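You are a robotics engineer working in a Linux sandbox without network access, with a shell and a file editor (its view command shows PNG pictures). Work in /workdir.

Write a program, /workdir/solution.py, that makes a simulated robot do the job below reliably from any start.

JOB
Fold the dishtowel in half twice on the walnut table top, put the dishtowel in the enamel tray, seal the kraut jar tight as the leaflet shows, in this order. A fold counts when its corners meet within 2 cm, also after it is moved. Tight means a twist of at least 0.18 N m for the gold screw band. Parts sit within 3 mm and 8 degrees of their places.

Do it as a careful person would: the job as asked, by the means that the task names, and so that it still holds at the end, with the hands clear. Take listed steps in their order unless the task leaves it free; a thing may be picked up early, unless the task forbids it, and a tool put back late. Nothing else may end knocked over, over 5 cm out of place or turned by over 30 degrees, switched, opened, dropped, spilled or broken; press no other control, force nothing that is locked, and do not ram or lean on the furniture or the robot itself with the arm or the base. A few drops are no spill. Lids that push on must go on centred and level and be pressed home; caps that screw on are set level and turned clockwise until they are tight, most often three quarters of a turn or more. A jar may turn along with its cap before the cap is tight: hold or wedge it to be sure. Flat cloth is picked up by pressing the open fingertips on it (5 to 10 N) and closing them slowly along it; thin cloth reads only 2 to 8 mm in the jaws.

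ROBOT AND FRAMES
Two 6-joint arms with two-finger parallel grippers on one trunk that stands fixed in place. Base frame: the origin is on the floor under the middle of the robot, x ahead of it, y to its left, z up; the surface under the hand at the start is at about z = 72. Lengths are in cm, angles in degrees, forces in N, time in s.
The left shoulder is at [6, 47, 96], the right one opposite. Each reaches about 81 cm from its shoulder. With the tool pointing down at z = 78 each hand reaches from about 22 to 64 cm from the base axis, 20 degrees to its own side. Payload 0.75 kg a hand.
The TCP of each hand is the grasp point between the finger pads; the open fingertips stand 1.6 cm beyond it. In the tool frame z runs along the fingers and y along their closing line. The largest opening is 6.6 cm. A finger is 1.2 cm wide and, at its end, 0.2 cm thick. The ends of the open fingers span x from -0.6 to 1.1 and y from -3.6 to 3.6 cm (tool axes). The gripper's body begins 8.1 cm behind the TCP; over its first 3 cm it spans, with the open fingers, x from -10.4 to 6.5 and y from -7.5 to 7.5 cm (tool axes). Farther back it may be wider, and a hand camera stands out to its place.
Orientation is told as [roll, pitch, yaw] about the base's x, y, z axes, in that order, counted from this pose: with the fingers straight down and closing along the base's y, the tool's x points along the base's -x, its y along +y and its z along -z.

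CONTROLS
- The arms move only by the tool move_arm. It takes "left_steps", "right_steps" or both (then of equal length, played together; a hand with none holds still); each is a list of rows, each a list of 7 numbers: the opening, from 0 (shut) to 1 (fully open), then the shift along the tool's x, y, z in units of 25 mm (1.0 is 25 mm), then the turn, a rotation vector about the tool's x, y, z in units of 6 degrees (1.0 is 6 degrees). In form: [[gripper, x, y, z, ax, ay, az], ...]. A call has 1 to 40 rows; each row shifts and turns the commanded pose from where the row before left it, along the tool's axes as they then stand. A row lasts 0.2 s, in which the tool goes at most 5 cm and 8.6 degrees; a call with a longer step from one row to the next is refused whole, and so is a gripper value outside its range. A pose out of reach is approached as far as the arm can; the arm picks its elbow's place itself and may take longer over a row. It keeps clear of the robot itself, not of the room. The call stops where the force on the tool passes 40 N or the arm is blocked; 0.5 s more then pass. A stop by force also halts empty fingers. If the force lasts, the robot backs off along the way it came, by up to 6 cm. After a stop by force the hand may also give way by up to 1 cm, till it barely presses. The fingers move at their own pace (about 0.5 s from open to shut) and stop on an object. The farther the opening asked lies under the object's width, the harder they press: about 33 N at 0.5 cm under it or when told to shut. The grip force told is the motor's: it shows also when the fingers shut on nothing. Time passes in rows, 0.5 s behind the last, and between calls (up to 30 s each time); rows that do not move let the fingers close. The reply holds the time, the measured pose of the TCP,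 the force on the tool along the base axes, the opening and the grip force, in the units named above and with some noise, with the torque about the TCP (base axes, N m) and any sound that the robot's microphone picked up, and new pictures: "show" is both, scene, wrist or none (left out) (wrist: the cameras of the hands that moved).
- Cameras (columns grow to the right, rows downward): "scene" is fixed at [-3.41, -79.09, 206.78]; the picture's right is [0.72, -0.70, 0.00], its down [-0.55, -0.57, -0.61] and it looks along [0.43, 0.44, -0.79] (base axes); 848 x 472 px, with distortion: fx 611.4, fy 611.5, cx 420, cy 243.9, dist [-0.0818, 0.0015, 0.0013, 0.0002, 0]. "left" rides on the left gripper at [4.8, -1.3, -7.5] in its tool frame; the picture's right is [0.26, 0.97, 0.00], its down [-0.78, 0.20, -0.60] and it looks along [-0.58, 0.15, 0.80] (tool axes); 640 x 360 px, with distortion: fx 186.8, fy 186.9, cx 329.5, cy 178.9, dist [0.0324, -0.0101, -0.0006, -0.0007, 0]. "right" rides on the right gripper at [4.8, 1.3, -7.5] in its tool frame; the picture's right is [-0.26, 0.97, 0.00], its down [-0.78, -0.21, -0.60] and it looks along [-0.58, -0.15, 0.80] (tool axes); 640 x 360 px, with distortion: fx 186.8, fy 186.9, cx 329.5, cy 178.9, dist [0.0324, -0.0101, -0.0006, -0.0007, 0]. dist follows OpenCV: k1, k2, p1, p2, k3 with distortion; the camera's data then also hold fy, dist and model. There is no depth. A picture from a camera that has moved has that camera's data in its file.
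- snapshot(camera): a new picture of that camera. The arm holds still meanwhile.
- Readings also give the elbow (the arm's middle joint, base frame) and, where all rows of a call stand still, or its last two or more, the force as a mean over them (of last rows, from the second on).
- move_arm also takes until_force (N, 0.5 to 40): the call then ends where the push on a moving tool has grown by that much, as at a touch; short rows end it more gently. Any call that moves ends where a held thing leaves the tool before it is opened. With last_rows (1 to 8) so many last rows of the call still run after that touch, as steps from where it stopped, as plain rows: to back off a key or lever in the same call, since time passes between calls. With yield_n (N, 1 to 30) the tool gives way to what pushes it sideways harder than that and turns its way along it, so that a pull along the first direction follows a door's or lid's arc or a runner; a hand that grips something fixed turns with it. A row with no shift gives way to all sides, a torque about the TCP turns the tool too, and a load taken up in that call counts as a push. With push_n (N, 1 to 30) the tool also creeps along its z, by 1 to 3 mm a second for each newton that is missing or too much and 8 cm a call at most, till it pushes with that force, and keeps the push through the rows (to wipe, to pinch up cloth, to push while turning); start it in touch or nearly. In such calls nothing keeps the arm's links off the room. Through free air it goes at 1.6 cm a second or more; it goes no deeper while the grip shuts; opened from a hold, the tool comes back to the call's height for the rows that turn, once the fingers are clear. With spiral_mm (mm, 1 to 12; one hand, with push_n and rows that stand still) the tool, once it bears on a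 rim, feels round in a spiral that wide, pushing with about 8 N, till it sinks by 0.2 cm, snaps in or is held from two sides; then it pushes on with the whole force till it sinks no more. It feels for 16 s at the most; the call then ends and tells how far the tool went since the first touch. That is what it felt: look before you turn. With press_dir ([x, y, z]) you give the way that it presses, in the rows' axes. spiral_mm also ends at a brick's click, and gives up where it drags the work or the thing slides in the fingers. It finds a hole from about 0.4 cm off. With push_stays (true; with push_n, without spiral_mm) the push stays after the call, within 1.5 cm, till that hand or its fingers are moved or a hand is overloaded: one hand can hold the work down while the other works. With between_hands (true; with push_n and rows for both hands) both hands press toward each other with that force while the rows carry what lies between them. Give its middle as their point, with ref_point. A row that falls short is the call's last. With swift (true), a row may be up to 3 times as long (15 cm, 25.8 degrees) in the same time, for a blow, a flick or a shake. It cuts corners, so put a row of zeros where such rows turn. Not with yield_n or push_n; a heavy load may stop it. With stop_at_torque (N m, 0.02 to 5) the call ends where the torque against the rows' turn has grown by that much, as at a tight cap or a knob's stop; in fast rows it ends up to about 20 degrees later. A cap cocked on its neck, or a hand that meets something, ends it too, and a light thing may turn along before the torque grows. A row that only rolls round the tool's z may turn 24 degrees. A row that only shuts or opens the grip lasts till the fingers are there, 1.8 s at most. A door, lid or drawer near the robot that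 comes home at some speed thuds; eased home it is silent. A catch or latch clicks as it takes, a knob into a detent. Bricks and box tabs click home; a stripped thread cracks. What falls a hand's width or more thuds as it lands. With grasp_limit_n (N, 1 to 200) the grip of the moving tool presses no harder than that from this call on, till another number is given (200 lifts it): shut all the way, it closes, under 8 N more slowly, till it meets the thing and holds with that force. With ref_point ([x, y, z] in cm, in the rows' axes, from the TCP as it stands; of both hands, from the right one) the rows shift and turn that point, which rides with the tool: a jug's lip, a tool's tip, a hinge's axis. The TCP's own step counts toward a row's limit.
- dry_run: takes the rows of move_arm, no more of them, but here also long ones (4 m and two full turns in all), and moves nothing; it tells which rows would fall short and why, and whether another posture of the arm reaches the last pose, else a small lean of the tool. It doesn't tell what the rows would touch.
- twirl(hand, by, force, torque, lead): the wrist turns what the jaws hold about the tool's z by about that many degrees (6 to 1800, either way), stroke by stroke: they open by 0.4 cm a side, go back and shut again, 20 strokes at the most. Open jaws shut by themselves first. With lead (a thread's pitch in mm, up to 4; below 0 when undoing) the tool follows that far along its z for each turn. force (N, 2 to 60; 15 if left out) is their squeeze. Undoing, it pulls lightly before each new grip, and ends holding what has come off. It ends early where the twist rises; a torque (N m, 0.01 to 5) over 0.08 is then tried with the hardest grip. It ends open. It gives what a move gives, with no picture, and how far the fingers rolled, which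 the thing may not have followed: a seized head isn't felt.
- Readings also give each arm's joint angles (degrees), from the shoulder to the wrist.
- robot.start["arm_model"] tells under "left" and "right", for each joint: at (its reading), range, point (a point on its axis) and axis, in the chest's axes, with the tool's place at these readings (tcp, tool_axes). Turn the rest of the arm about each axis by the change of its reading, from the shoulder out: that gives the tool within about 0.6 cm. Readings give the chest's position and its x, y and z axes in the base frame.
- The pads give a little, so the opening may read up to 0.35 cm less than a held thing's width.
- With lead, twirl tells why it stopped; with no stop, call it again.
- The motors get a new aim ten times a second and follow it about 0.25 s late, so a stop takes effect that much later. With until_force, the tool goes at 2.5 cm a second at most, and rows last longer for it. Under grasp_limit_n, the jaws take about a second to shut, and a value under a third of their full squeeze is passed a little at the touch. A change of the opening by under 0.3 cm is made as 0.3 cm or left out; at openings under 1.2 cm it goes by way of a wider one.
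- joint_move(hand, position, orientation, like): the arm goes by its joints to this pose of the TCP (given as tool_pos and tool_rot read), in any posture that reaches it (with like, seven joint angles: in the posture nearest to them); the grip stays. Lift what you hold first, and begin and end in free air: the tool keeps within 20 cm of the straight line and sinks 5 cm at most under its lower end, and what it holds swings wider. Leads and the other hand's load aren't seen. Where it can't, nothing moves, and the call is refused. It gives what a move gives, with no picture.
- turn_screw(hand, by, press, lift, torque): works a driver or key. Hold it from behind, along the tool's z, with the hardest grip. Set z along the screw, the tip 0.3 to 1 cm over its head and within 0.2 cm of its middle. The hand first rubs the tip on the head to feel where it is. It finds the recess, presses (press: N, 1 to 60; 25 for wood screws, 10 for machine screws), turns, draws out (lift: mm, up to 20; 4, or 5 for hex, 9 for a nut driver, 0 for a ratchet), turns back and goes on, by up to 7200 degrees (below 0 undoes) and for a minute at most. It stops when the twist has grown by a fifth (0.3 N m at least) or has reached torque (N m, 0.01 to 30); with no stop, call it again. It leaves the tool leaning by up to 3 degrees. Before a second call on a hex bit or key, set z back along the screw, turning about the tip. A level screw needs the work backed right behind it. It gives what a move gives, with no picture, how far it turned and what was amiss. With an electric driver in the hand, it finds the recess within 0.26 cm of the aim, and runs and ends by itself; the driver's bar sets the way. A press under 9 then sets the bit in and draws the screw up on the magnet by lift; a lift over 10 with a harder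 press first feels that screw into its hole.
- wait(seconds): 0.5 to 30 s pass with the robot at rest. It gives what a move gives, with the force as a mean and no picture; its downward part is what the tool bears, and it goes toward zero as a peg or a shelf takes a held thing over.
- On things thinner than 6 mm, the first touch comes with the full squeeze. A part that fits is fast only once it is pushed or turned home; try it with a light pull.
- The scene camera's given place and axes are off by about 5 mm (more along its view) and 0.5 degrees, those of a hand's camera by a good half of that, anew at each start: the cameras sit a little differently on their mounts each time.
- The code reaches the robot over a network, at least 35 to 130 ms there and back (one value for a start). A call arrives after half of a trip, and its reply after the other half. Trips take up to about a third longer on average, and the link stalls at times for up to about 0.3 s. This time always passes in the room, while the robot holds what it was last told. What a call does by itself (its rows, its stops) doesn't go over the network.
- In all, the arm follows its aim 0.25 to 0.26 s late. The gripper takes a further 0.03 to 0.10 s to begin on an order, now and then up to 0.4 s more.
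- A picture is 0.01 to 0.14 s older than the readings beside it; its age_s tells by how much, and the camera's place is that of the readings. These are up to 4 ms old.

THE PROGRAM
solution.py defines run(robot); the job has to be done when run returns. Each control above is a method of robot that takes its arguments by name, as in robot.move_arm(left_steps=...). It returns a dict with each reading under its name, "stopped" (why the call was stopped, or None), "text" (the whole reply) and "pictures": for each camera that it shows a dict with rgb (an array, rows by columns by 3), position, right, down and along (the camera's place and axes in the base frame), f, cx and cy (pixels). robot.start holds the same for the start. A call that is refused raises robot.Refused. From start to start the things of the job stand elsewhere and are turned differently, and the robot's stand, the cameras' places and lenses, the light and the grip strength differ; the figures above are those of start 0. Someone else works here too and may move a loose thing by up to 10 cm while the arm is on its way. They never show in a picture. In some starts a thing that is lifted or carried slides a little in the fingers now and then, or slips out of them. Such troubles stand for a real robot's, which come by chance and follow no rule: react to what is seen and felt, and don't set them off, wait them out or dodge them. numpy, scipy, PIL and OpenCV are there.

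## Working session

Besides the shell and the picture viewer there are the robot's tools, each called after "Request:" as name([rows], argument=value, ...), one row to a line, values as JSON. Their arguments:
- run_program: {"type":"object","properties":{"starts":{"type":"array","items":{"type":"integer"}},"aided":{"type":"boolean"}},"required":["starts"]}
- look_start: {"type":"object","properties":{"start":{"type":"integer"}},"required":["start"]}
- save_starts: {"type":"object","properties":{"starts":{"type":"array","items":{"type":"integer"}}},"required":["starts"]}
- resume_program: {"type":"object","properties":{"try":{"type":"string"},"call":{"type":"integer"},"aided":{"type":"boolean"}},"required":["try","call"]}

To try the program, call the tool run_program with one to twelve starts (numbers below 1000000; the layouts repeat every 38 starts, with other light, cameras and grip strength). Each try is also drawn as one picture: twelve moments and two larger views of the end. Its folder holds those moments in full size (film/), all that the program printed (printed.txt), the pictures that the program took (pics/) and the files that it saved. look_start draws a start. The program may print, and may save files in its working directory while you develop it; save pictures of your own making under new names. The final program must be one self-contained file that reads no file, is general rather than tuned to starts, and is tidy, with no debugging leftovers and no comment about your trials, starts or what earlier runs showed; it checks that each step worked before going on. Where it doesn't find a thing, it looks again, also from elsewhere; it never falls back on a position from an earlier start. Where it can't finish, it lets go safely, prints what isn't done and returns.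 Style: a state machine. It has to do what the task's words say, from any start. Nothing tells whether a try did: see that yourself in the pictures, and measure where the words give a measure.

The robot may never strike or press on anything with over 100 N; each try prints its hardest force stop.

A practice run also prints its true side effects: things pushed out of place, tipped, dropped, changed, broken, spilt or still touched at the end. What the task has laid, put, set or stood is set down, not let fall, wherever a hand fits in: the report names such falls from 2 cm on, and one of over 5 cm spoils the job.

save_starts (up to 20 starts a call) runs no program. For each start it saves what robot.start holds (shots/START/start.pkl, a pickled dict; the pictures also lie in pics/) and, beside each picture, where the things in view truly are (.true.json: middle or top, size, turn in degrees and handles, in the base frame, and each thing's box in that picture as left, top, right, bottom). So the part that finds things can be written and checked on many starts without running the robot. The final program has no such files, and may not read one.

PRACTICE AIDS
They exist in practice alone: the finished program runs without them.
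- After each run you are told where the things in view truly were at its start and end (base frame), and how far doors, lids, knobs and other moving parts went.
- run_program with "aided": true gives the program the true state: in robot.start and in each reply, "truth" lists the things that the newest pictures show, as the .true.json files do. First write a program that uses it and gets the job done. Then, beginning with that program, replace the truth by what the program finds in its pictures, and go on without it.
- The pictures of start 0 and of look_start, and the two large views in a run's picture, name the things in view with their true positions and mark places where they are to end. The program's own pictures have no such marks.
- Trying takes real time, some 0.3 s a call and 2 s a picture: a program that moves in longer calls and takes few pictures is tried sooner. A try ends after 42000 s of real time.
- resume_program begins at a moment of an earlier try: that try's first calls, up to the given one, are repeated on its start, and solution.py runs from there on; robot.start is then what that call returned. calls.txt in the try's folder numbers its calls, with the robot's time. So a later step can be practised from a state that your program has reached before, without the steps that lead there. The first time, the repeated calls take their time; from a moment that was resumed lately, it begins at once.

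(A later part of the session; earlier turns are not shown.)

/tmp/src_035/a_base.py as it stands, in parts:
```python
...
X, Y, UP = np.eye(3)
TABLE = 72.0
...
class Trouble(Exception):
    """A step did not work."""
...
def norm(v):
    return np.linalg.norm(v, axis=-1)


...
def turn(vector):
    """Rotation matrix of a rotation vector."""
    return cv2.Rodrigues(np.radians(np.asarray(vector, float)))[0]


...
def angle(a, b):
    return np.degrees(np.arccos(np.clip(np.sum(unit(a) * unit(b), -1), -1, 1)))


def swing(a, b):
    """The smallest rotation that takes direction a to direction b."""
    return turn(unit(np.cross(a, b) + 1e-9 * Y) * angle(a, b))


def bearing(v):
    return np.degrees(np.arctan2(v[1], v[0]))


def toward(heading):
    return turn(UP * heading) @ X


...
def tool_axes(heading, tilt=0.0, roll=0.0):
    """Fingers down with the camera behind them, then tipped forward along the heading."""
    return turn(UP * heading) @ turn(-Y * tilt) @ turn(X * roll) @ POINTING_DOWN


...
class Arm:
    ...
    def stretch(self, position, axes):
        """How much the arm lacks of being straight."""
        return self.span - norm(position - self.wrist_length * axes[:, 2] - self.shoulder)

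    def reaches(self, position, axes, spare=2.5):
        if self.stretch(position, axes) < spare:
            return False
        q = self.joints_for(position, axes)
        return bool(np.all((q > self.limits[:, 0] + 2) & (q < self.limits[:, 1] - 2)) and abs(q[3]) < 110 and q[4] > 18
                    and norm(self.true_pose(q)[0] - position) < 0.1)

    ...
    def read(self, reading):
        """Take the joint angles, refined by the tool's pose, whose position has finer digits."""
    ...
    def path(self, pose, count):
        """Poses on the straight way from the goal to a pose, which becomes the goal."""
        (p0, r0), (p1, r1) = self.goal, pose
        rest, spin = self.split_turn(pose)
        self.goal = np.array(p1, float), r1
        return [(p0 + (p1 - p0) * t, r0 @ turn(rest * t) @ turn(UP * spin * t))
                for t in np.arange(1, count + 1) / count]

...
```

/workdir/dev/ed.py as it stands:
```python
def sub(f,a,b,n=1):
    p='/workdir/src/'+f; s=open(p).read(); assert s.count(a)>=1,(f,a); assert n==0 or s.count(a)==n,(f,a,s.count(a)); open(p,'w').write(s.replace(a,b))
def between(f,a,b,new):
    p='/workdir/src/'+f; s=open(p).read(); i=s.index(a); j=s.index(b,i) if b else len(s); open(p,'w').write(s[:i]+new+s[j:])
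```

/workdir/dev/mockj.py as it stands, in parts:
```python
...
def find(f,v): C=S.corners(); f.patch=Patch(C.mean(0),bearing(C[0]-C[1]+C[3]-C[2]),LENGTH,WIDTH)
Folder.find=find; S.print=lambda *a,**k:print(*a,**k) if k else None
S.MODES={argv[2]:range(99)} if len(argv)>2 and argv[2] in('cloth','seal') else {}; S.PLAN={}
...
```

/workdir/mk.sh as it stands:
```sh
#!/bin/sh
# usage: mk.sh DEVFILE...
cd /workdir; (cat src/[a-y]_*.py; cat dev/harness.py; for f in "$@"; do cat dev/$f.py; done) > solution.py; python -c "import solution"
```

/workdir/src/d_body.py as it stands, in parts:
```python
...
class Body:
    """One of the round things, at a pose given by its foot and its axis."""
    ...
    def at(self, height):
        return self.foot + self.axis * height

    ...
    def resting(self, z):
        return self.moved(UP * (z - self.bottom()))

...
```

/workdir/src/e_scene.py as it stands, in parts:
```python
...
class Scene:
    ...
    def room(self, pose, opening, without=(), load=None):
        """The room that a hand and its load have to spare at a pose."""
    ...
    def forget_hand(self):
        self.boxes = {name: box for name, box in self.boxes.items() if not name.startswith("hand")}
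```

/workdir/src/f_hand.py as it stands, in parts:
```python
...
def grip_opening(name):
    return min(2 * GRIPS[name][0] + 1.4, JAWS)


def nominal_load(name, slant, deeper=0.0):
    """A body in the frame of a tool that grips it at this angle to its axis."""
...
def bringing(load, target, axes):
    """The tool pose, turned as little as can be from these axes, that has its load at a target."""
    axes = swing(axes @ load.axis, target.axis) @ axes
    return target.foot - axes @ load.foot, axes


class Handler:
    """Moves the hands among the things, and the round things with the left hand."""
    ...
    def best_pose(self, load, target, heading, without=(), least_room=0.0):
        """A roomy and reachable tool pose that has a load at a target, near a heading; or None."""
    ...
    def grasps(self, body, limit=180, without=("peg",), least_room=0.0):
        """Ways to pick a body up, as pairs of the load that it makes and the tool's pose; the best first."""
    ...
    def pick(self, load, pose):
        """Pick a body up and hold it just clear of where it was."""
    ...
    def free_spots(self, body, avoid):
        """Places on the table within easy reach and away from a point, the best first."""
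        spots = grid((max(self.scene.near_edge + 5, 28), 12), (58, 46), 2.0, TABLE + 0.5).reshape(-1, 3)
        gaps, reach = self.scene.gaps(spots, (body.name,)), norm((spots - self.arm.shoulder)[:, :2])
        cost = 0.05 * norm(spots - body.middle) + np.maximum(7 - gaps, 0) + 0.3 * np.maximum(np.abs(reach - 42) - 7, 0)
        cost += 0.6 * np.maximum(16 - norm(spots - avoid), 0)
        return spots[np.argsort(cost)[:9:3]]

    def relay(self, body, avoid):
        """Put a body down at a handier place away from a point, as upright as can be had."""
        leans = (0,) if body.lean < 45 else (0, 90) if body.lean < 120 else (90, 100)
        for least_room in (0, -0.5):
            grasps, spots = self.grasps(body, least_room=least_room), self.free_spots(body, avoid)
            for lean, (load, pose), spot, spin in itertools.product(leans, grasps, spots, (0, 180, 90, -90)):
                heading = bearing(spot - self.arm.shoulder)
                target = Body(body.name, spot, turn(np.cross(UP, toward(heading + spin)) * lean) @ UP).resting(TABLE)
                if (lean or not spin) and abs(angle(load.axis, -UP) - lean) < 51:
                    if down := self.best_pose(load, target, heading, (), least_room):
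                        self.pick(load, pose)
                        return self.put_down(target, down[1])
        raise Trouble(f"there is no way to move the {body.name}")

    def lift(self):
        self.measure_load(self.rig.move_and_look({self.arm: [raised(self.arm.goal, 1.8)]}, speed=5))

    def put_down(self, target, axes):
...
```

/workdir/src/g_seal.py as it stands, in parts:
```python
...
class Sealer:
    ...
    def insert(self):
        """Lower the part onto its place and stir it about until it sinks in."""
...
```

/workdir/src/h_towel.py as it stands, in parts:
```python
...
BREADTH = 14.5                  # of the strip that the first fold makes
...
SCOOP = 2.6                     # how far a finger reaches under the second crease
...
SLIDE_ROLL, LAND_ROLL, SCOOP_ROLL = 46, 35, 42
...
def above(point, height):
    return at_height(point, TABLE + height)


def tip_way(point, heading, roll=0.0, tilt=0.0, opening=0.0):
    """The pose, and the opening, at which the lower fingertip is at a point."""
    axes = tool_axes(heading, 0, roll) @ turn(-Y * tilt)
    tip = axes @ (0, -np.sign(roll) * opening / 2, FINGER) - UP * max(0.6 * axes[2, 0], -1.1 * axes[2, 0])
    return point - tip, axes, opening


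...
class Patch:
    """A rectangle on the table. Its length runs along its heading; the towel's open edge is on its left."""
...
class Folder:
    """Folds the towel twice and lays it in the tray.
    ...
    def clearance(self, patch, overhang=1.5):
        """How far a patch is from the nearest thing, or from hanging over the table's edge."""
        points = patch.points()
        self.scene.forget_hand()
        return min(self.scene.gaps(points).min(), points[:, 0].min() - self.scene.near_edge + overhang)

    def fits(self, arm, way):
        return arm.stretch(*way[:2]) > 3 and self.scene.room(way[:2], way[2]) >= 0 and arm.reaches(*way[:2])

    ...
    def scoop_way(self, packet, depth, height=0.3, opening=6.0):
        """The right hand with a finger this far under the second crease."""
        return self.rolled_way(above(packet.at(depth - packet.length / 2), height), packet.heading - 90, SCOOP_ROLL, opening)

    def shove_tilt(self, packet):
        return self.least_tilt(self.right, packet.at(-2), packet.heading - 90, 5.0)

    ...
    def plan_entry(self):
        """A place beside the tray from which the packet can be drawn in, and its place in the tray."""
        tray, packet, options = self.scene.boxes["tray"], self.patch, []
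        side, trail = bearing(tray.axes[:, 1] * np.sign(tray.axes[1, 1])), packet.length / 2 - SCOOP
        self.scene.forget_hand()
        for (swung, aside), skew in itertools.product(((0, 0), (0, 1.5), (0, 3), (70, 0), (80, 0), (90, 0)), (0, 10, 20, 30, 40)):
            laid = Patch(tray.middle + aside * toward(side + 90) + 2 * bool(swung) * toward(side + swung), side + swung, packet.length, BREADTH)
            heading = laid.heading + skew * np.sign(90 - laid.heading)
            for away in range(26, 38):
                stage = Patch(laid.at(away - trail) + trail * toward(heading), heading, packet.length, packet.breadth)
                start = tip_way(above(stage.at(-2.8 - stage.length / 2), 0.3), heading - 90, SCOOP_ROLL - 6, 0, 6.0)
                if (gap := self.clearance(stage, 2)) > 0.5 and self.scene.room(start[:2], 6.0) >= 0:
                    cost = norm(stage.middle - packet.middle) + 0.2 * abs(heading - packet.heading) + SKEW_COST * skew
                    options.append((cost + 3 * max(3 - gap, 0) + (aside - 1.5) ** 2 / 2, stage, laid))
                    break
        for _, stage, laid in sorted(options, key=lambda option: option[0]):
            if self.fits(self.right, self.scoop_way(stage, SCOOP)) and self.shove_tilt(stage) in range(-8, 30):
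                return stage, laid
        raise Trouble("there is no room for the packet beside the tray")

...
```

```bash
cd /workdir/dev; sed -n 157,170p /tmp/mock11.txt | cut -c1-170; cat > /tmp/dbg11.py <<'EOF'
import sys; sys.path.insert(0,'/workdir/dev')
src=open('/workdir/dev/mockj.py').read()
pre,post=src.split("for n in eval(argv[1]):")
exec(pre)
_relay=Handler.relay
cnt=[0]
def relay(s,body,avoid):
    if body.name==os.environ['B']:
        cnt[0]+=1
        print('RELAY',body.name,body.middle,body.axis,'stretch',norm((body.middle-s.arm.shoulder)[:2]))
        for lr in (0,-.5,-1.5):
            print(lr,[(round(angle(l.axis,-UP)),round(angle(p[1][:,2],-UP))) for l,p in s.grasps(body,least_room=lr)])
        for sl in (-60,-50,-40,-30,-20,0,20,30,40,50,60):
            l=nominal_load(body.name,sl); rs=[]
            frame = turn(UP * bearing(body.axis)) @ turn(Y * body.lean)
            for spin in range(0,360,12):
                pose = bringing(l, body, frame @ tool_axes(spin) @ swing(l.axis, -UP))
                if angle(pose[1][:, 2], -UP) < 62 and abs(pose[1][2, 1]) < 0.3:
                    rs.append((spin,round(s.arm.stretch(*pose),1),round(s.scene.room(pose,grip_opening(body.name),(body.name,)),2),s.arm.reaches(*pose)))
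            print('  ',sl,sorted(rs,key=lambda r:-min(r[2],.3)-min(r[1],3))[:3])
        if cnt[0]>=int(os.environ['N']): os._exit(0)
    return _relay(s,body,avoid)
Handler.relay=relay
exec("for n in eval(argv[1]):"+post)
EOF
B=bung N=2 OMP_NUM_THREADS=1 python3 -u /tmp/dbg11.py "[11]" 2>&1 | cut -c1-220;  B=band N=1 OMP_NUM_THREADS=1 python3 -u /tmp/dbg11.py "[33]" 2>&1 | cut -c1-220
```

```text
[211 t409] inspected bung [32.7 16.5 73. ] lean 65 m0.00 err [0.   0.   0.08] T65
[212 t413] low look bung [32.7 16.5 73. ] lean 65 m1.00 err [0.   0.   0.08] T65
[214 t416] at grasp 0.0 [-1.52 -0.    1.31] [0. 0. 0.]
[215 t417] gripped 2.2
[216 t418] load [-1.52 -0.    1.31] [ 0.98  0.   -0.17] merit 1.0 w 2.2 bung [32.7 16.5 74.8] lean 65 m1.00 err [-0.    0.    1.88] T65
[217 t424] load [-1.52 -0.    1.31] [ 0.98  0.   -0.17] merit 1.0 w 2.2 bung [46.8 23.5 74.6] lean 90 m1.00 err [14.12  7.03  1.7 ] T65
[224 t438] inspected bung [46.8 23.5 73. ] lean 90 m0.00 err [14.12  7.03  0.1 ] T65
[225 t440] low look bung [46.8 23.5 73. ] lean 90 m1.00 err [14.12  7.03  0.1 ] T65
[227 t443] at grasp 0.0 [ 1.59 -0.    1.59] [0. 0. 0.]
[228 t444] gripped 2.2
[229 t445] load [1.59 0.   1.59] [-0.94 -0.   -0.34] merit 1.0 w 2.2 bung [46.8 23.5 74.8] lean 90 m1.00 err [14.12  7.03  1.9 ] T65
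[230 t446] load [1.59 0.   1.59] [-0.94 -0.   -0.34] merit 1.0 w 2.2 bung [46.8 23.5 74.6] lean 90 m1.00 err [14.12  7.03  1.7 ] T65
[237 t459] inspected bung [46.8 23.5 73. ] lean 90 m0.00 err [14.12  7.03  0.1 ] T65
[238 t461] low look bung [46.8 23.5 73. ] lean 90 m1.00 err [14.12  7.03  0.1 ] T65
RELAY bung [32.7  16.5  72.98] [-0.85 -0.32  0.42] stretch 40.53566331022597
0 [(80, 19), (80, 19), (90, 28), (90, 25), (100, 35), (100, 35), (110, 45)]
-0.5 [(70, 5), (70, 5), (80, 19), (80, 19), (90, 28), (90, 25), (100, 35), (100, 35), (110, 45)]
-1.5 [(15, 50), (25, 41), (30, 36), (35, 30), (40, 25), (45, 20), (45, 20), (50, 15), (50, 15), (60, 5), (60, 5), (70, 5), (70, 5), (80, 19), (80, 19), (90, 28), (90, 25), (100, 35), (100, 35), (110, 45), (110, 45)]
   -60 [(180, np.float64(20.9), np.float64(-0.59), True), (168, np.float64(17.3), np.float64(-1.21), True), (192, np.float64(24.5), np.float64(-1.35), True)]
   -50 [(180, np.float64(21.7), np.float64(-1.17), True), (192, np.float64(25.0), np.float64(-1.29), True), (168, np.float64(18.5), np.float64(-1.59), True)]
   -40 [(180, np.float64(22.2), np.float64(-0.98), True), (192, np.float64(24.9), np.float64(-1.54), True), (168, np.float64(19.4), np.float64(-2.3), True)]
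   -30 [(168, np.float64(20.0), np.float64(-0.03), True), (192, np.float64(24.3), np.float64(-0.03), True), (180, np.float64(22.2), np.float64(-2.01), True)]
   -20 [(192, np.float64(23.1), np.float64(-1.83), True), (180, np.float64(21.8), np.float64(-2.25), True), (168, np.float64(20.3), np.float64(-2.76), True)]
   0 []
   20 [(0, np.float64(21.8), np.float64(-0.76), True), (12, np.float64(23.1), np.float64(-1.1), True), (348, np.float64(20.3), np.float64(-1.1), True)]
   30 [(12, np.float64(24.3), np.float64(-0.03), True), (348, np.float64(20.0), np.float64(-0.03), True), (0, np.float64(22.2), np.float64(-3.35), True)]
   40 [(0, np.float64(22.2), np.float64(-1.96), True), (348, np.float64(19.4), np.float64(-2.3), True), (12, np.float64(24.9), np.float64(-2.46), True)]
   50 [(0, np.float64(21.7), np.float64(-1.17), True), (12, np.float64(25.0), np.float64(-1.29), True), (348, np.float64(18.5), np.float64(-1.59), True)]
   60 [(0, np.float64(20.9), np.float64(-0.59), True), (348, np.float64(17.3), np.float64(-1.21), True), (12, np.float64(24.5), np.float64(-1.35), True)]
RELAY bung [46.82 23.53 73.  ] [ 0.87 -0.5   0.  ] stretch 47.09017689142316
0 [(70, 20), (80, 10), (90, 12), (90, 12), (100, 10)]
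-0.5 [(70, 20), (70, 23), (80, 16), (80, 10), (90, 12), (90, 12), (100, 16), (100, 10), (110, 23), (110, 23)]
-1.5 [(70, 20), (70, 23), (80, 16), (80, 10), (90, 12), (90, 12), (100, 16), (100, 10), (110, 23), (110, 23)]
   -60 [(180, np.float64(1.9), np.float64(2.81), False), (168, np.float64(1.8), np.float64(-0.27), False), (192, np.float64(1.8), np.float64(-0.27), False)]
   -50 [(180, np.float64(-1.4), np.float64(2.39), False), (168, np.float64(-1.5), np.float64(-0.35), False), (192, np.float64(-1.5), np.float64(-0.35), False)]
   -40 [(180, np.float64(-4.3), np.float64(-0.19), False), (168, np.float64(-4.4), np.float64(-0.84), False), (192, np.float64(-4.4), np.float64(-0.84), False)]
   -30 [(180, np.float64(-6.9), np.float64(-2.0), False), (168, np.float64(-7.0), np.float64(-2.62), False), (192, np.float64(-7.0), np.float64(-2.62), False)]
   -20 []
   0 []
   20 []
   30 [(0, np.float64(-6.9), np.float64(-4.84), False), (12, np.float64(-7.0), np.float64(-5.27), False), (348, np.float64(-7.0), np.float64(-5.27), False)]
   40 [(0, np.float64(-4.3), np.float64(-2.38), False), (12, np.float64(-4.4), np.float64(-2.86), False), (348, np.float64(-4.4), np.float64(-2.86), False)]
   50 [(0, np.float64(-1.4), np.float64(1.91), False), (12, np.float64(-1.5), np.float64(-0.39), False), (348, np.float64(-1.5), np.float64(-0.39), False)]
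   60 [(0, np.float64(1.9), np.float64(3.51), False), (12, np.float64(1.8), np.float64(-0.27), False), (348, np.float64(1.8), np.float64(-0.27), False)]
RELAY band [65.3  21.7  72.95] [0. 0. 1.] stretch 64.4715441105609
0 []
-0.5 []
-1.5 [(30, 30), (30, 30), (25, 25), (25, 25), (45, 45)]
   -60 [(108, np.float64(5.0), np.float64(-4.05), False), (120, np.float64(8.1), np.float64(-4.05), True), (132, np.float64(10.5), np.float64(-4.05), False)]
   -50 [(108, np.float64(4.6), np.float64(-1.6), True), (120, np.float64(7.2), np.float64(-1.6), True), (132, np.float64(9.4), np.float64(-1.6), True)]
   -40 [(192, np.float64(6.1), np.float64(-2.29), True), (120, np.float64(5.8), np.float64(-2.37), True), (132, np.float64(7.5), np.float64(-2.63), True)]
   -30 [(120, np.float64(3.8), np.float64(-1.26), True), (192, np.float64(4.0), np.float64(-1.26), True), (132, np.float64(5.1), np.float64(-2.65), True)]
   -20 [(180, np.float64(2.4), np.float64(-1.61), False), (156, np.float64(3.0), np.float64(-2.29), False), (132, np.float64(2.3), np.float64(-1.61), False)]
   0 [(24, np.float64(-3.9), np.float64(-1.35), False), (216, np.float64(-3.9), np.float64(-1.44), False), (36, np.float64(-3.9), np.float64(-1.47), False)]
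   20 [(336, np.float64(3.0), np.float64(-2.35), True), (348, np.float64(2.9), np.float64(-2.35), True), (324, np.float64(2.8), np.float64(-2.35), True)]
   30 [(300, np.float64(3.8), np.float64(-1.31), True), (12, np.float64(4.0), np.float64(-1.75), True), (24, np.float64(2.4), np.float64(-2.13), False)]
   40 [(12, np.float64(6.1), np.float64(-2.29), True), (300, np.float64(5.8), np.float64(-2.37), True), (24, np.float64(4.0), np.float64(-3.13), True)]
   50 [(312, np.float64(9.4), np.float64(-3.29), True), (336, np.float64(11.3), np.float64(-3.6), False), (36, np.float64(2.0), np.float64(-2.64), False)]
   60 [(0, np.float64(10.8), np.float64(-1.21), False), (12, np.float64(8.5), np.float64(-1.21), True), (24, np.float64(5.5), np.float64(-1.21), True)]
```

```bash
cd /workdir; cat > /tmp/e2.py <<'EOF'
exec(open('/workdir/dev/ed.py').read())
between('f_hand.py','    def relay(self','    def lift(self)','''    def relay(self, body, avoid):
        """Put a body down at a handier place away from a point: upright, or else so that it can be stood up next."""
        shoulder, spots = self.arm.shoulder, self.free_spots(body, avoid)
        targets = [Body(body.name, spot, turn(np.cross(UP, toward(bearing(spot - shoulder) + spin)) * lean) @ UP).resting(TABLE)
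                   for lean in ((0,) if body.lean < 45 else (0, 90) if body.lean < 120 else (90, 100))
                   for spin in ((180, 120, -120, 90, -90, 0) if lean else (0,)) for spot in spots]
        for least_room in (0, -0.5):
            for target, (load, pose) in itertools.product(targets, self.grasps(body, least_room=least_room)):
                if abs(angle(load.axis, -UP) - target.lean) < 51:
                    down = self.best_pose(load, target, bearing(target.foot - shoulder), (), least_room)
                    if down and (target.lean < 1 or least_room or self.grasps(target, 60)):
                        self.pick(load, pose)
                        return self.put_down(target, down[1])
        raise Trouble(f"there is no way to move the {body.name}")

''')
EOF
python3 /tmp/e2.py; ./mk.sh z2 p1; cd dev; sed -i 's/^Folder.find=find;/Folder.leans_on=lambda s,b,v:S.START in PROP; PROP=eval(os.environ.get("PROP","[31]")); Folder.find=find;/' mockj.py;  (PROP="[11]" OMP_NUM_THREADS=1 python3 mockj.py "[11]" ; OMP_NUM_THREADS=1 python3 mockj.py "[11,29,31,1,9,13]" ) & OMP_NUM_THREADS=1 python3 mockj.py "[15,21,22,26,32,37,7]"; wait
```

```text
15 ok t650 calls 349 pics 115 cpu 17 jar [36.  4.] bad 0  picks 14 lid 1.3 | [-8.  0.] [0, 0] [38.5  -8.18] 90 2.7 8 | 98 32 0 42 
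11 ok t583 calls 312 pics 104 cpu 20 jar [30.  4.] bad 0  picks 11 chamber 0.3 bung 0.7 | [0. 0.] [0, 0] [32.5  -8.18] 90 3.3 2 [0. 0.] [0, 0] [32.5  -8.18] 90 3.3 2 [0. 0.] [0, 0] [32.5  -8.18] 90 3.3 2 | 116 32 0 42 
21 ok t592 calls 333 pics 110 cpu 17 jar [36.  8.] bad 0  picks 13 weight 1.7 | [0. 0.] [0, 0] [41.5  -0.75] 98 1.7 41 | 86 32 0 42 
11 ok t612 calls 334 pics 110 cpu 19 jar [35.  7.] bad 0  picks 13 chamber 0.3 bung 0.7 | [0. 0.] [0, 0] [32.5  -5.18] 90 3.5 2 | 116 32 0 42 
22 ok t585 calls 323 pics 105 cpu 15 jar [37.  9.] bad 0  picks 12 bung 0.1 | [-2.  0.] [0, 0] [38.5  -3.18] 90 3.3 20 | 79 32 0 42 
29 ok t628 calls 347 pics 115 cpu 21 jar [41. 16.] bad 0  picks 14 chamber 0.0 bung 0.1 | [0. 0.] [0, 0] [31.    4.82] 90 3.2 32 | 80 31 40 10 
26 ok t581 calls 323 pics 105 cpu 16 jar [31.  2.] bad 0  picks 12 bung 0.8 | [-2.  0.] [0, 0] [ 34.   -11.18] 90 3.4 8 | 92 32 0 42 
31 ok t572 calls 312 pics 102 cpu 13 jar [33.  6.] bad 0  picks 11 bell 0.0 | [-4.  0.] [0, 0] [31.   -5.58] 90 2.6 8 [-4.  0.] [0, 0] [31.   -5.58] 90 2.6 8 | 141 30 -40 36 
32 ok t588 calls 323 pics 105 cpu 16 jar [31.  1.] bad 0  picks 12 bung 0.2 | [-2.  0.] [0, 0] [ 34.   -12.18] 90 3.6 5 | 135 31 -30 40 
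1 ok t623 calls 336 pics 110 cpu 13 jar [36.  6.] bad 0  picks 13 chamber 0.5 | [-2.  0.] [0, 0] [37.   -7.18] 90 1.8 8 | 87 32 0 42 
37 ok t607 calls 333 pics 110 cpu 19 jar [43. 15.] bad 0  picks 13 bung 0.2 | [0. 0.] [0, 0] [32.5   4.82] 90 2.3 38 | 97 32 0 42 
9 ok t570 calls 320 pics 105 cpu 21 jar [43. 15.] bad 0  picks 12 bung 0.1 | [0. 0.] [0, 0] [34.   -5.17] 90 3.8 8 | 110 32 0 42 
7 ok t616 calls 332 pics 110 cpu 18 jar [42. 13.] bad 0  picks 13 | [0. 0.] [0, 0] [32.5  -2.88] 90 2.3 11 | 133 30 -40 36 
13 ok t577 calls 320 pics 105 cpu 16 jar [35.  7.] bad 0  picks 12 bung 0.9 | [0. 0.] [0, 0] [34.   -5.18] 90 3.3 8 | 80 32 0 42 
```

```bash
cd /workdir; cat > /tmp/e3.py <<'EOF'
exec(open('/workdir/dev/ed.py').read())
sub('h_towel.py','''        for _, stage, laid in sorted(options, key=lambda option: option[0]):
            if self.fits(self.right, self.scoop_way(stage, SCOOP)) and self.shove_tilt(stage) in range(-8, 30):
                return stage, laid
''','''        for least_roll, (_, stage, laid) in itertools.product((33, 0), sorted(options, key=lambda option: option[0])):
            way = self.scoop_way(stage, SCOOP)
            if angle(way[1][:, 1], -UP) > 90 + least_roll and self.fits(self.right, way) and self.shove_tilt(stage) in range(-8, 30):
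                return stage, laid
''')
EOF
python3 /tmp/e3.py; ./mk.sh z2 p1; cd dev; grep -E 'tray|shove|landing' /tmp/mock29.txt; (OMP_NUM_THREADS=1 python3 mockj.py "list(range(0,38,2))" cloth | cut -d'|' -f1,3 >/tmp/m_a.txt) & OMP_NUM_THREADS=1 python3 mockj.py "list(range(1,38,2))" cloth | cut -d'|' -f1,3 > /tmp/m_b.txt; wait; cat /tmp/m_a.txt /tmp/m_b.txt | awk '{print $1,$2,$(NF-3),$(NF-2),$(NF-1),$NF}' | sort -n | tr '\n' ';'; grep -E 'tray|shove|landing' /tmp/mock29.txt
```

```text
[57 t132] landing [28.75 -1.37  0.  ] 90.918123386335 14
[62 t145] shove [17.  7.] 29 12
[65 t157] STATE lay_in_tray
[70 t165] tray 80 31 40 10
[74 t179] STATE check_tray
0 ok 136 32 -20 38;1 ok 87 32 0 42;2 ok 107 32 0 42;3 ok 84 32 0 42;4 ok 91 32 0 42;5 ok 86 32 0 42;6 ok 101 32 0 42;7 ok 133 30 -40 36;8 ok 97 32 0 42;9 ok 110 32 0 42;10 ok 114 32 0 42;11 ok 116 32 0 42;12 ok 130 31 -30 40;13 ok 80 32 0 42;14 ok 133 31 -30 40;15 ok 98 32 0 42;16 ok 90 32 0 42;17 ok 90 32 0 42;18 ok 139 31 -30 40;19 ok 67 32 20 42;20 ok 74 32 20 42;21 ok 86 32 0 42;22 ok 79 32 0 42;23 ok 97 32 0 42;24 ok 90 32 0 42;25 ok 80 32 10 42;26 ok 92 32 0 42;27 ok 111 32 0 42;28 ok 130 33 -10 40;29 ok 80 31 40 10;30 ok 72 32 0 42;31 ok 141 30 -40 36;32 ok 135 31 -30 40;33 ok to move the band'};34 ok 144 30 -40 36;35 ok 100 32 0 42;36 ok 93 32 0 42;37 ok 97 32 0 42;[50 t112] landing [28.75 -1.37  0.  ] 90.918123386335 14
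[55 t125] shove [17.  7.] 29 12
[58 t137] STATE lay_in_tray
[63 t145] tray 80 31 40 10
[67 t159] STATE check_tray
```

```bash
cd /workdir; grep -E 'plan|tray|shove|landing|fitted|clearing' runs/036_start29/log.txt | cut -c1-150; cat > /tmp/dbg29.py <<'EOF'
import sys; sys.path.insert(0,'/workdir/dev')
src=open('/workdir/dev/mockj.py').read()
pre,post=src.split("for n in eval(argv[1]):")
exec(pre)
_p=Folder.plan_entry
def pe(s):
    st,l=_p(s); t=s.scene.boxes['tray']; print('tray',t.middle,bearing(t.axes[:,1]),'stage',st.middle,st.heading,'laid',l.middle,l.heading, {n:b.middle.round() for n,b in s.scene.bodies.items()})
    w=s.scoop_way(st,SCOOP); print(w[0],w[1].round(2),s.right.stretch(*w[:2]))
    w=s.scoop_way(st,SCOOP,0.4,0); print(w[0],w[1].round(2),s.right.stretch(*w[:2]))
    return st,l
Folder.plan_entry=pe
exec("for n in eval(argv[1]):"+post)
EOF
cd dev; python3 /tmp/dbg29.py "[29]" cloth | cut -c1-600
```

```text
[23 t86] clearing chamber 0.0
[38 t135] clearing bung 0.1
[54 t166] plan [0. 0.] [0, 0] [31.    4.29] 90 3.5 29
[77 t233] landing [27.87 -3.47  0.  ] 92.6570846743163 23
[82 t246] fitted [ 30.19 -10.43] 89 20.0 14.6 corners at [9.78 7.15] [[23.0, 0.2, 72.3], [22.0, -20.3, 73.5], [37.1, -19.9, 74.1], [37.0, -0.4, 73.9]]
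[82 t246] shove [-2. -3.] 21 0
[85 t257] fitted [ 28.62 -12.97] 105 19.7 14.5 corners at [9.91 7.35] [[18.7, -4.5, 72.3], [23.7, -24.5, 73.4], [38.0, -19.7, 73.9], [32.2, -1.1, 73.9
[85 t257] STATE lay_in_tray
[91 t268] tray 150 30 -45 42
[95 t280] STATE check_tray
[96 t283] fitted [ 52.09 -32.2 ] 148 19.6 14.5 corners at [10.51  6.51] [[39.0, -31.8, 72.7], [56.8, -43.0, 72.5], [63.7, -30.3, 73.9], [47.3, -19.9, 
tray [ 51.  -31.3  72. ] 80.0 stage [48.24 -2.12  0.  ] 120.0 laid [ 48.05 -30.78   0.  ] 80.0 {'jar': array([57., 34., 78.]), 'weight': array([63., 44., 73.]), 'gasket': array([48., 48., 74.]), 'lid': array([39., 31., 73.]), 'band': array([27., 52., 73.]), 'bell': array([64., 53., 74.]), 'cap': array([56., 47., 73.]), 'chamber': array([46., 36., 74.]), 'bung': array([40., 38., 73.])}
[50.31 -6.2  73.99] [[-0.86 -0.51  0.1 ]
 [-0.49  0.86  0.14]
 [-0.15  0.07 -0.99]] 3.576320028137623
[51.8  -8.78 73.98] [[-0.86 -0.51  0.1 ]
 [-0.49  0.86  0.13]
 [-0.15  0.06 -0.99]] 4.125673468167932
29 ok t163 calls 70 pics 18 cpu 6 jar [57. 34.] bad 0  picks 2 chamber 0.0 bung 0.1 | [0. 0.] [0, 0] [31.    4.82] 90 3.2 32 | 80 31 40 10 
```

```bash
cd /workdir; cat > /tmp/dbg29.py <<'EOF'
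import sys; sys.path.insert(0,'/workdir/dev')
src=open('/workdir/dev/mockj.py').read()
pre,post=src.split("for n in eval(argv[1]):")
exec(pre)
import itertools
def pe(self):
        tray, packet, options = self.scene.boxes["tray"], self.patch, []
        side, trail = bearing(tray.axes[:, 1] * np.sign(tray.axes[1, 1])), packet.length / 2 - SCOOP
        self.scene.forget_hand(); print('edge',self.scene.near_edge)
        for (swung, aside), skew in itertools.product(((0, 0), (0, 1.5), (0, 3), (10,3),(20,3),(70, 0), (80, 0), (90, 0)), (0, 10, 20, 30, 40,50)):
            laid = Patch(tray.middle + aside * toward(side + 90) + 2 * bool(swung>30) * toward(side + swung), side + swung, packet.length, BREADTH)
            heading = laid.heading + skew * np.sign(90 - laid.heading)
            best=(-9,)
            for away in range(26, 38):
                stage = Patch(laid.at(away - trail) + trail * toward(heading), heading, packet.length, packet.breadth)
                start = tip_way(above(stage.at(-2.8 - stage.length / 2), 0.3), heading - 90, SCOOP_ROLL - 6, 0, 6.0)
                gap = self.clearance(stage, 2); rm=self.scene.room(start[:2], 6.0); w=self.scoop_way(stage,SCOOP)
                c=(round(min(gap-.5,rm),2),away,round(gap,1),round(rm,2),stage.middle[:2].round(),heading,round(angle(w[1][:,1],-UP)-90),self.fits(self.right,w),self.shove_tilt(stage))
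                if c[0]>best[0]: best=c
                if c[0]>=0: break
            if best[0]>-2.5: print(swung,aside,skew,*best)
        os._exit(0)
Folder.plan_entry=pe
exec("for n in eval(argv[1]):"+post)
EOF
cd dev; python3 -u /tmp/dbg29.py "[29]" cloth | cut -c1-200; grep -h 'edge' ../runs/036_start29/log.txt | head
```

```text
edge 19.5
0 0 0 -0.36 31 0.1 -0.08 [56. -1.] 80.0 42 True None
0 0 10 0.36 32 1.9 0.36 [55.  0.] 90.0 16 False None
0 0 20 0.18 32 1.6 0.18 [54.  0.] 100.0 13 False 33
0 0 30 -0.55 30 1.8 -0.55 [52. -2.] 110.0 7 False 21
0 0 40 -0.73 26 0.9 -0.73 [50. -7.] 120.0 3 True 9
0 0 50 -1.26 34 2.0 -1.26 [51.  1.] 130.0 3 True 24
0 1.5 0 0.53 32 1.5 0.53 [55.  0.] 80.0 42 True None
0 1.5 10 0.36 32 3.3 0.36 [54.  1.] 90.0 42 True 42
0 1.5 20 0.52 32 3.0 0.52 [52.  0.] 100.0 12 False 30
0 1.5 30 0.17 31 3.1 0.17 [51. -1.] 110.0 8 False 21
0 1.5 40 -0.24 30 3.4 -0.24 [50. -2.] 120.0 4 True 15
0 1.5 50 -0.34 28 2.3 -0.34 [48. -5.] 130.0 2 True 9
0 3 0 0.53 32 2.9 0.53 [54.  1.] 80.0 42 True None
0 3 10 0.36 32 4.8 0.36 [52.  1.] 90.0 42 True 39
0 3 20 0.52 32 4.5 0.52 [51.  1.] 100.0 10 False 27
0 3 30 0.17 31 4.6 0.17 [50. -1.] 110.0 7 False 18
0 3 40 0.12 30 4.9 0.12 [48. -2.] 120.0 4 True 12
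0 3 50 0.31 29 3.3 0.31 [47. -4.] 130.0 2 True 9
10 3 0 0.09 32 9.0 0.09 [48.  1.] 90.0 42 True 27
10 3 10 0.09 32 9.0 0.09 [48.  1.] 90.0 42 True 27
10 3 20 0.09 32 9.0 0.09 [48.  1.] 90.0 42 True 27
10 3 30 0.09 32 9.0 0.09 [48.  1.] 90.0 42 True 27
10 3 40 0.09 32 9.0 0.09 [48.  1.] 90.0 42 True 27
10 3 50 0.09 32 9.0 0.09 [48.  1.] 90.0 42 True 27
20 3 0 0.1 33 12.0 0.1 [42.  2.] 100.0 42 True 12
20 3 10 -0.0 33 9.9 -0.0 [44.  2.] 90.0 42 True 15
20 3 20 0.11 33 10.4 0.11 [45.  2.] 80.0 42 True 24
20 3 30 -0.0 33 8.9 -0.0 [46.  1.] 70.0 42 True None
20 3 40 0.19 33 6.5 0.19 [47.  1.] 60.0 42 False None
20 3 50 0.44 30 3.9 0.44 [49. -3.] 50.0 42 False None
70 0 20 -1.6 26 -1.1 -0.74 [ 28. -15.] 130.0 29 False 0
70 0 30 -0.91 26 -0.4 -0.81 [ 29. -15.] 120.0 29 False 0
70 0 40 -0.19 29 0.3 0.06 [ 28. -13.] 110.0 42 True 0
70 0 50 0.43 29 0.9 1.63 [ 29. -12.] 100.0 42 True 0
80 0 40 -1.34 26 -0.8 -0.71 [ 28. -18.] 120.0 38 False 0
80 0 50 -0.7 27 0.1 -0.7 [ 28. -17.] 110.0 42 True 0
90 0 50 -2.27 26 -1.8 -0.79 [ 27. -21.] 120.0 42 False 0
```

```bash
cd /workdir; sed -i 's/(90, 0)), (0, 10, 20, 30, 40)):/(90, 0)), range(0, 51, 10)):/' src/h_towel.py; grep -c 'range(0, 51, 10)' src/h_towel.py; cat dev/acc.py; python3 dev/acc.py '03[56]'
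```

```text
1
import sys,glob,re
tags=sys.argv[2].split(',') if len(sys.argv)>2 else ['landed','packet','taken','hanging','over']
for d in sorted(glob.glob('/workdir/runs/%s_start*'%sys.argv[1]),key=lambda d:(d.split('/')[-1][:3],int(d.split('start')[1].split('_')[0]))):
    try: L=open(d+'/log.txt').read().split('\n')
    except Exception: continue
    o=[]
    for l in L:
        m=re.match(r'\[(\d+) t\d+\] (\w+) REL (.*) max ([\d.]+) z (\[.*?\]).* w ([\d.]+)',l)
        if m and m[2] in tags:
            v=re.findall(r'\(([-+\d.]+),([-+\d.]+)\)',m[3])
            o.append(f"{m[2][:2]} {v[0][0]}|{v[2][0]},{v[3][0]}"+(f" w{m[6]}" if m[2]=='taken' else '')+(f" x{v[0][1]}|{v[2][1]},{v[3][1]} M{m[4]}" if m[2]=='packet' else ''))
    if o: print(d.split('/')[-1].replace('_start',':'),'; '.join(o))
035:0 la +0.8|-0.8,-0.4; pa +0.8|-0.0,-0.2 x+0.1|-0.0,-0.0 M1.6; pa +0.8|-0.1,-0.2 x+0.1|-0.0,+0.1 M1.6; ta +0.8|-1.1,-0.9 w0.85; ha +0.7|-1.2,-1.1; ov +0.7|-0.9,-1.0; pa +0.7|-0.5,-0.6 x+0.0|+0.0,-0.0 M1.5; pa +0.7|-0.5,-0.6 x+0.0|+0.0,-0.0 M1.5
035:1 la +0.6|-1.8,-0.2; pa +0.7|+0.8,+0.7 x+0.2|+0.1,+0.0 M1.5; pa +0.6|+0.7,+0.5 x+0.3|+0.2,+0.1 M1.5; ta +0.6|+0.0,+0.3 w0.47; ha +0.5|-0.2,+0.0; ov +0.6|-0.2,-0.0; pa +0.5|-0.2,-0.1 x+0.2|+0.1,+0.0 M1.2
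035:2 la +0.7|-0.1,-0.2; pa +0.7|+0.4,-0.1 x+0.3|-0.3,+0.1 M1.6; pa +0.7|+0.4,+0.0 x+0.4|-0.4,+0.0 M1.6; ta +0.7|-0.3,-0.1 w0.36; ha +0.6|-0.4,-0.3; ov +0.6|-0.4,-0.3; pa +0.7|+0.1,-0.0 x+0.2|-0.4,-0.1 M1.4
035:3 la +0.7|-3.1,-0.3; pa +0.8|+0.4,+0.3 x+0.1|-0.3,-0.1 M1.6; pa +0.7|+0.4,+0.3 x+0.1|-0.2,-0.1 M1.5; ta +0.8|-0.5,-0.0 w0.43; ha +0.7|-0.5,-0.1; ov +0.5|-0.8,-0.4; pa +0.4|-0.8,-0.4 x+0.2|+0.2,+0.2 M1.3
035:4 la +0.8|-2.3,-0.3; pa +0.8|+0.2,+0.1 x+0.1|-0.2,+0.1 M1.6; pa +0.8|+0.2,+0.1 x+0.1|-0.1,+0.2 M1.6; ta +0.8|-0.7,-0.2 w0.42; ha +0.8|-0.6,-0.3; ov +0.6|-0.9,-0.6; pa +0.6|-0.8,-0.5 x+0.2|+0.4,+0.7 M1.5
035:5 la +1.0|-2.9,-0.7; pa +1.0|+0.1,-0.2 x-0.0|-2.6,-2.1 M3.1; pa +1.0|+0.5,-0.0 x+0.1|-2.6,-2.2 M3.1; ta +1.0|-0.4,-0.3 w1.0; ha +1.0|-0.7,-0.7; ov +0.8|-1.1,-1.1; pa +0.7|-1.0,-1.0 x-0.0|-2.8,-2.5 M3.5
035:7 la +0.6|+0.1,-0.1; pa +0.7|+0.3,-0.1 x+0.3|-0.2,-0.1 M1.4; pa +0.6|+0.3,-0.0 x+0.3|-0.1,+0.1 M1.3; ta +0.6|-0.4,-0.4 w0.39; ha +0.0|-0.5,-0.4; ov +0.3|-0.4,-0.4; pa +0.6|-0.3,-0.5 x+0.2|+0.2,+0.1 M1.3
035:8 la +0.8|-0.2,-0.2; pa +0.9|+0.1,-0.2 x+0.0|-0.7,-0.2 M1.7; pa +0.9|+0.2,-0.2 x+0.1|-0.6,-0.2 M1.7; ta +0.9|-0.6,-0.7 w0.99; ha +0.9|-0.7,-0.8; ov +0.7|-0.9,-1.0; pa +0.7|-0.8,-1.0 x+0.0|-0.6,-0.3 M1.7
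035:11 la +0.8|-0.8,-0.8; pa +0.8|-0.1,-0.2 x+0.2|-0.3,+0.0 M1.6; pa +0.8|-0.0,-0.2 x+0.2|-0.3,+0.1 M1.6; ta +0.7|-1.4,-1.3 w0.43; ha +0.7|-1.4,-1.4; ov +0.7|-1.4,-1.4; pa +0.7|-1.3,-1.4 x+0.1|+0.4,+0.6 M2.2
035:14 la +0.7|+0.5,+0.1; pa +0.7|+0.6,+0.2 x+0.1|-0.2,-0.2 M1.4; pa +0.7|+0.6,+0.3 x+0.1|-0.1,-0.2 M1.3; ta +0.7|-0.2,+0.0 w0.4; ha +0.3|-0.5,-0.2; ov +0.4|-0.3,-0.2; pa +0.6|-0.0,-0.1 x+0.1|-0.1,-0.2 M1.2
035:44 la +0.8|-2.0,-0.2; pa +0.8|-0.0,-0.1 x+0.2|-0.1,+0.3 M1.7; pa +0.8|+0.0,+0.0 x+0.3|-0.2,+0.3 M1.7; ta +0.8|-0.6,-0.3 w0.37; ha +0.8|-0.6,-0.3; ov +0.6|-0.9,-0.7; pa +0.6|-0.9,-0.7 x+0.3|+0.2,+0.7 M1.5
036:11 la +0.8|-0.4,-0.5; pa +0.8|+0.2,-0.2 x+0.1|+0.0,+0.6 M1.5; pa +0.8|+0.1,-0.2 x+0.1|+0.1,+0.6 M1.6; ta +0.8|-0.9,-0.7 w0.38; ha +0.8|-0.9,-0.8; ov +0.6|-1.0,-1.0; pa +0.6|-1.0,-1.0 x+0.1|+0.2,+0.5 M1.7
036:12 la +0.7|-0.9,-0.5; pa +0.8|+0.1,-0.2 x+0.1|+0.2,+0.4 M1.5; pa +0.8|+0.0,-0.3 x+0.2|+0.2,+0.4 M1.6; ta +0.7|-0.8,-0.4 w0.35; ha +0.4|-1.2,-0.9; ov +0.5|-0.9,-0.7; pa +0.6|-0.8,-0.7 x+0.2|+0.3,+0.3 M1.5
036:15 la +0.7|-1.2,-0.7; pa +0.7|+0.5,+0.2 x+0.1|+0.1,+0.3 M1.3; pa +0.7|+0.5,+0.2 x+0.2|+0.2,+0.3 M1.4; ta +0.7|-0.2,-0.0 w0.43; ha +0.6|-0.4,-0.2; ov +0.5|-0.6,-0.4; pa +0.5|-0.5,-0.3 x+0.2|+0.5,+0.4 M1.2
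036:17 la +0.9|-1.1,-0.9; pa +0.9|-0.6,-0.9 x+0.0|-0.2,+0.2 M1.8; pa +0.9|-0.6,-0.9 x-0.0|-0.2,+0.2 M1.9; ta +0.9|-2.1,-1.8 w0.47; ha +0.9|-2.7,-2.4; ov +0.9|-2.8,-2.6; pa +0.9|-2.5,-2.4 x-0.1|+0.8,+0.9 M3.5
036:26 la +0.8|+0.1,+0.0; pa +0.8|+0.3,-0.0 x+0.2|+0.1,+0.3 M1.6; pa +0.8|+0.4,+0.1 x+0.1|+0.0,+0.3 M1.5; ta +0.8|-0.3,-0.0 w0.34; ha +0.6|-0.5,-0.4; ov +0.7|-0.4,-0.3; pa +0.7|-0.3,-0.3 x+0.1|+0.2,+0.4 M1.3
036:29 la +0.8|-1.1,-0.8; pa +0.8|+0.0,-0.1 x+0.2|-0.1,+0.3 M1.6; pa +0.7|-0.0,-0.1 x+0.2|+0.0,+0.4 M1.5; ta +0.7|-1.0,-0.4 w0.37; ha +0.3|-1.2,-0.6; ov +0.3|-0.8,-0.4; pa +0.6|-0.6,-0.3 x+0.1|+0.3,+0.3 M1.3
036:37 la +0.7|-1.1,-0.6; pa +0.8|+0.0,-0.0 x+0.1|-0.1,+0.0 M1.5; pa +0.8|-0.1,-0.1 x+0.1|-0.0,+0.1 M1.5; ta +0.7|-0.7,-0.4 w0.84; ha +0.6|-1.0,-0.9; ov +0.6|-0.9,-0.9; pa +0.6|-0.9,-0.9 x+0.0|-0.1,-0.0 M1.6
036:39 la +0.5|-2.3,-0.4; pa +0.5|+0.4,+0.1 x+0.3|+0.4,+0.4 M1.3; pa +0.5|+0.4,+0.1 x+0.4|+0.5,+0.5 M1.4; ta +0.5|-0.3,-0.2 w0.55; ha +0.4|-0.6,-0.4; ov +0.4|-0.5,-0.5; pa +0.4|-0.4,-0.3 x+0.4|+1.0,+0.8 M1.5
```

```bash
cd /workdir; ls runs | grep -E '_start[0-9]+_' | tail -5; ls dev/cal | tr '\n' ' '
```

```text
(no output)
```

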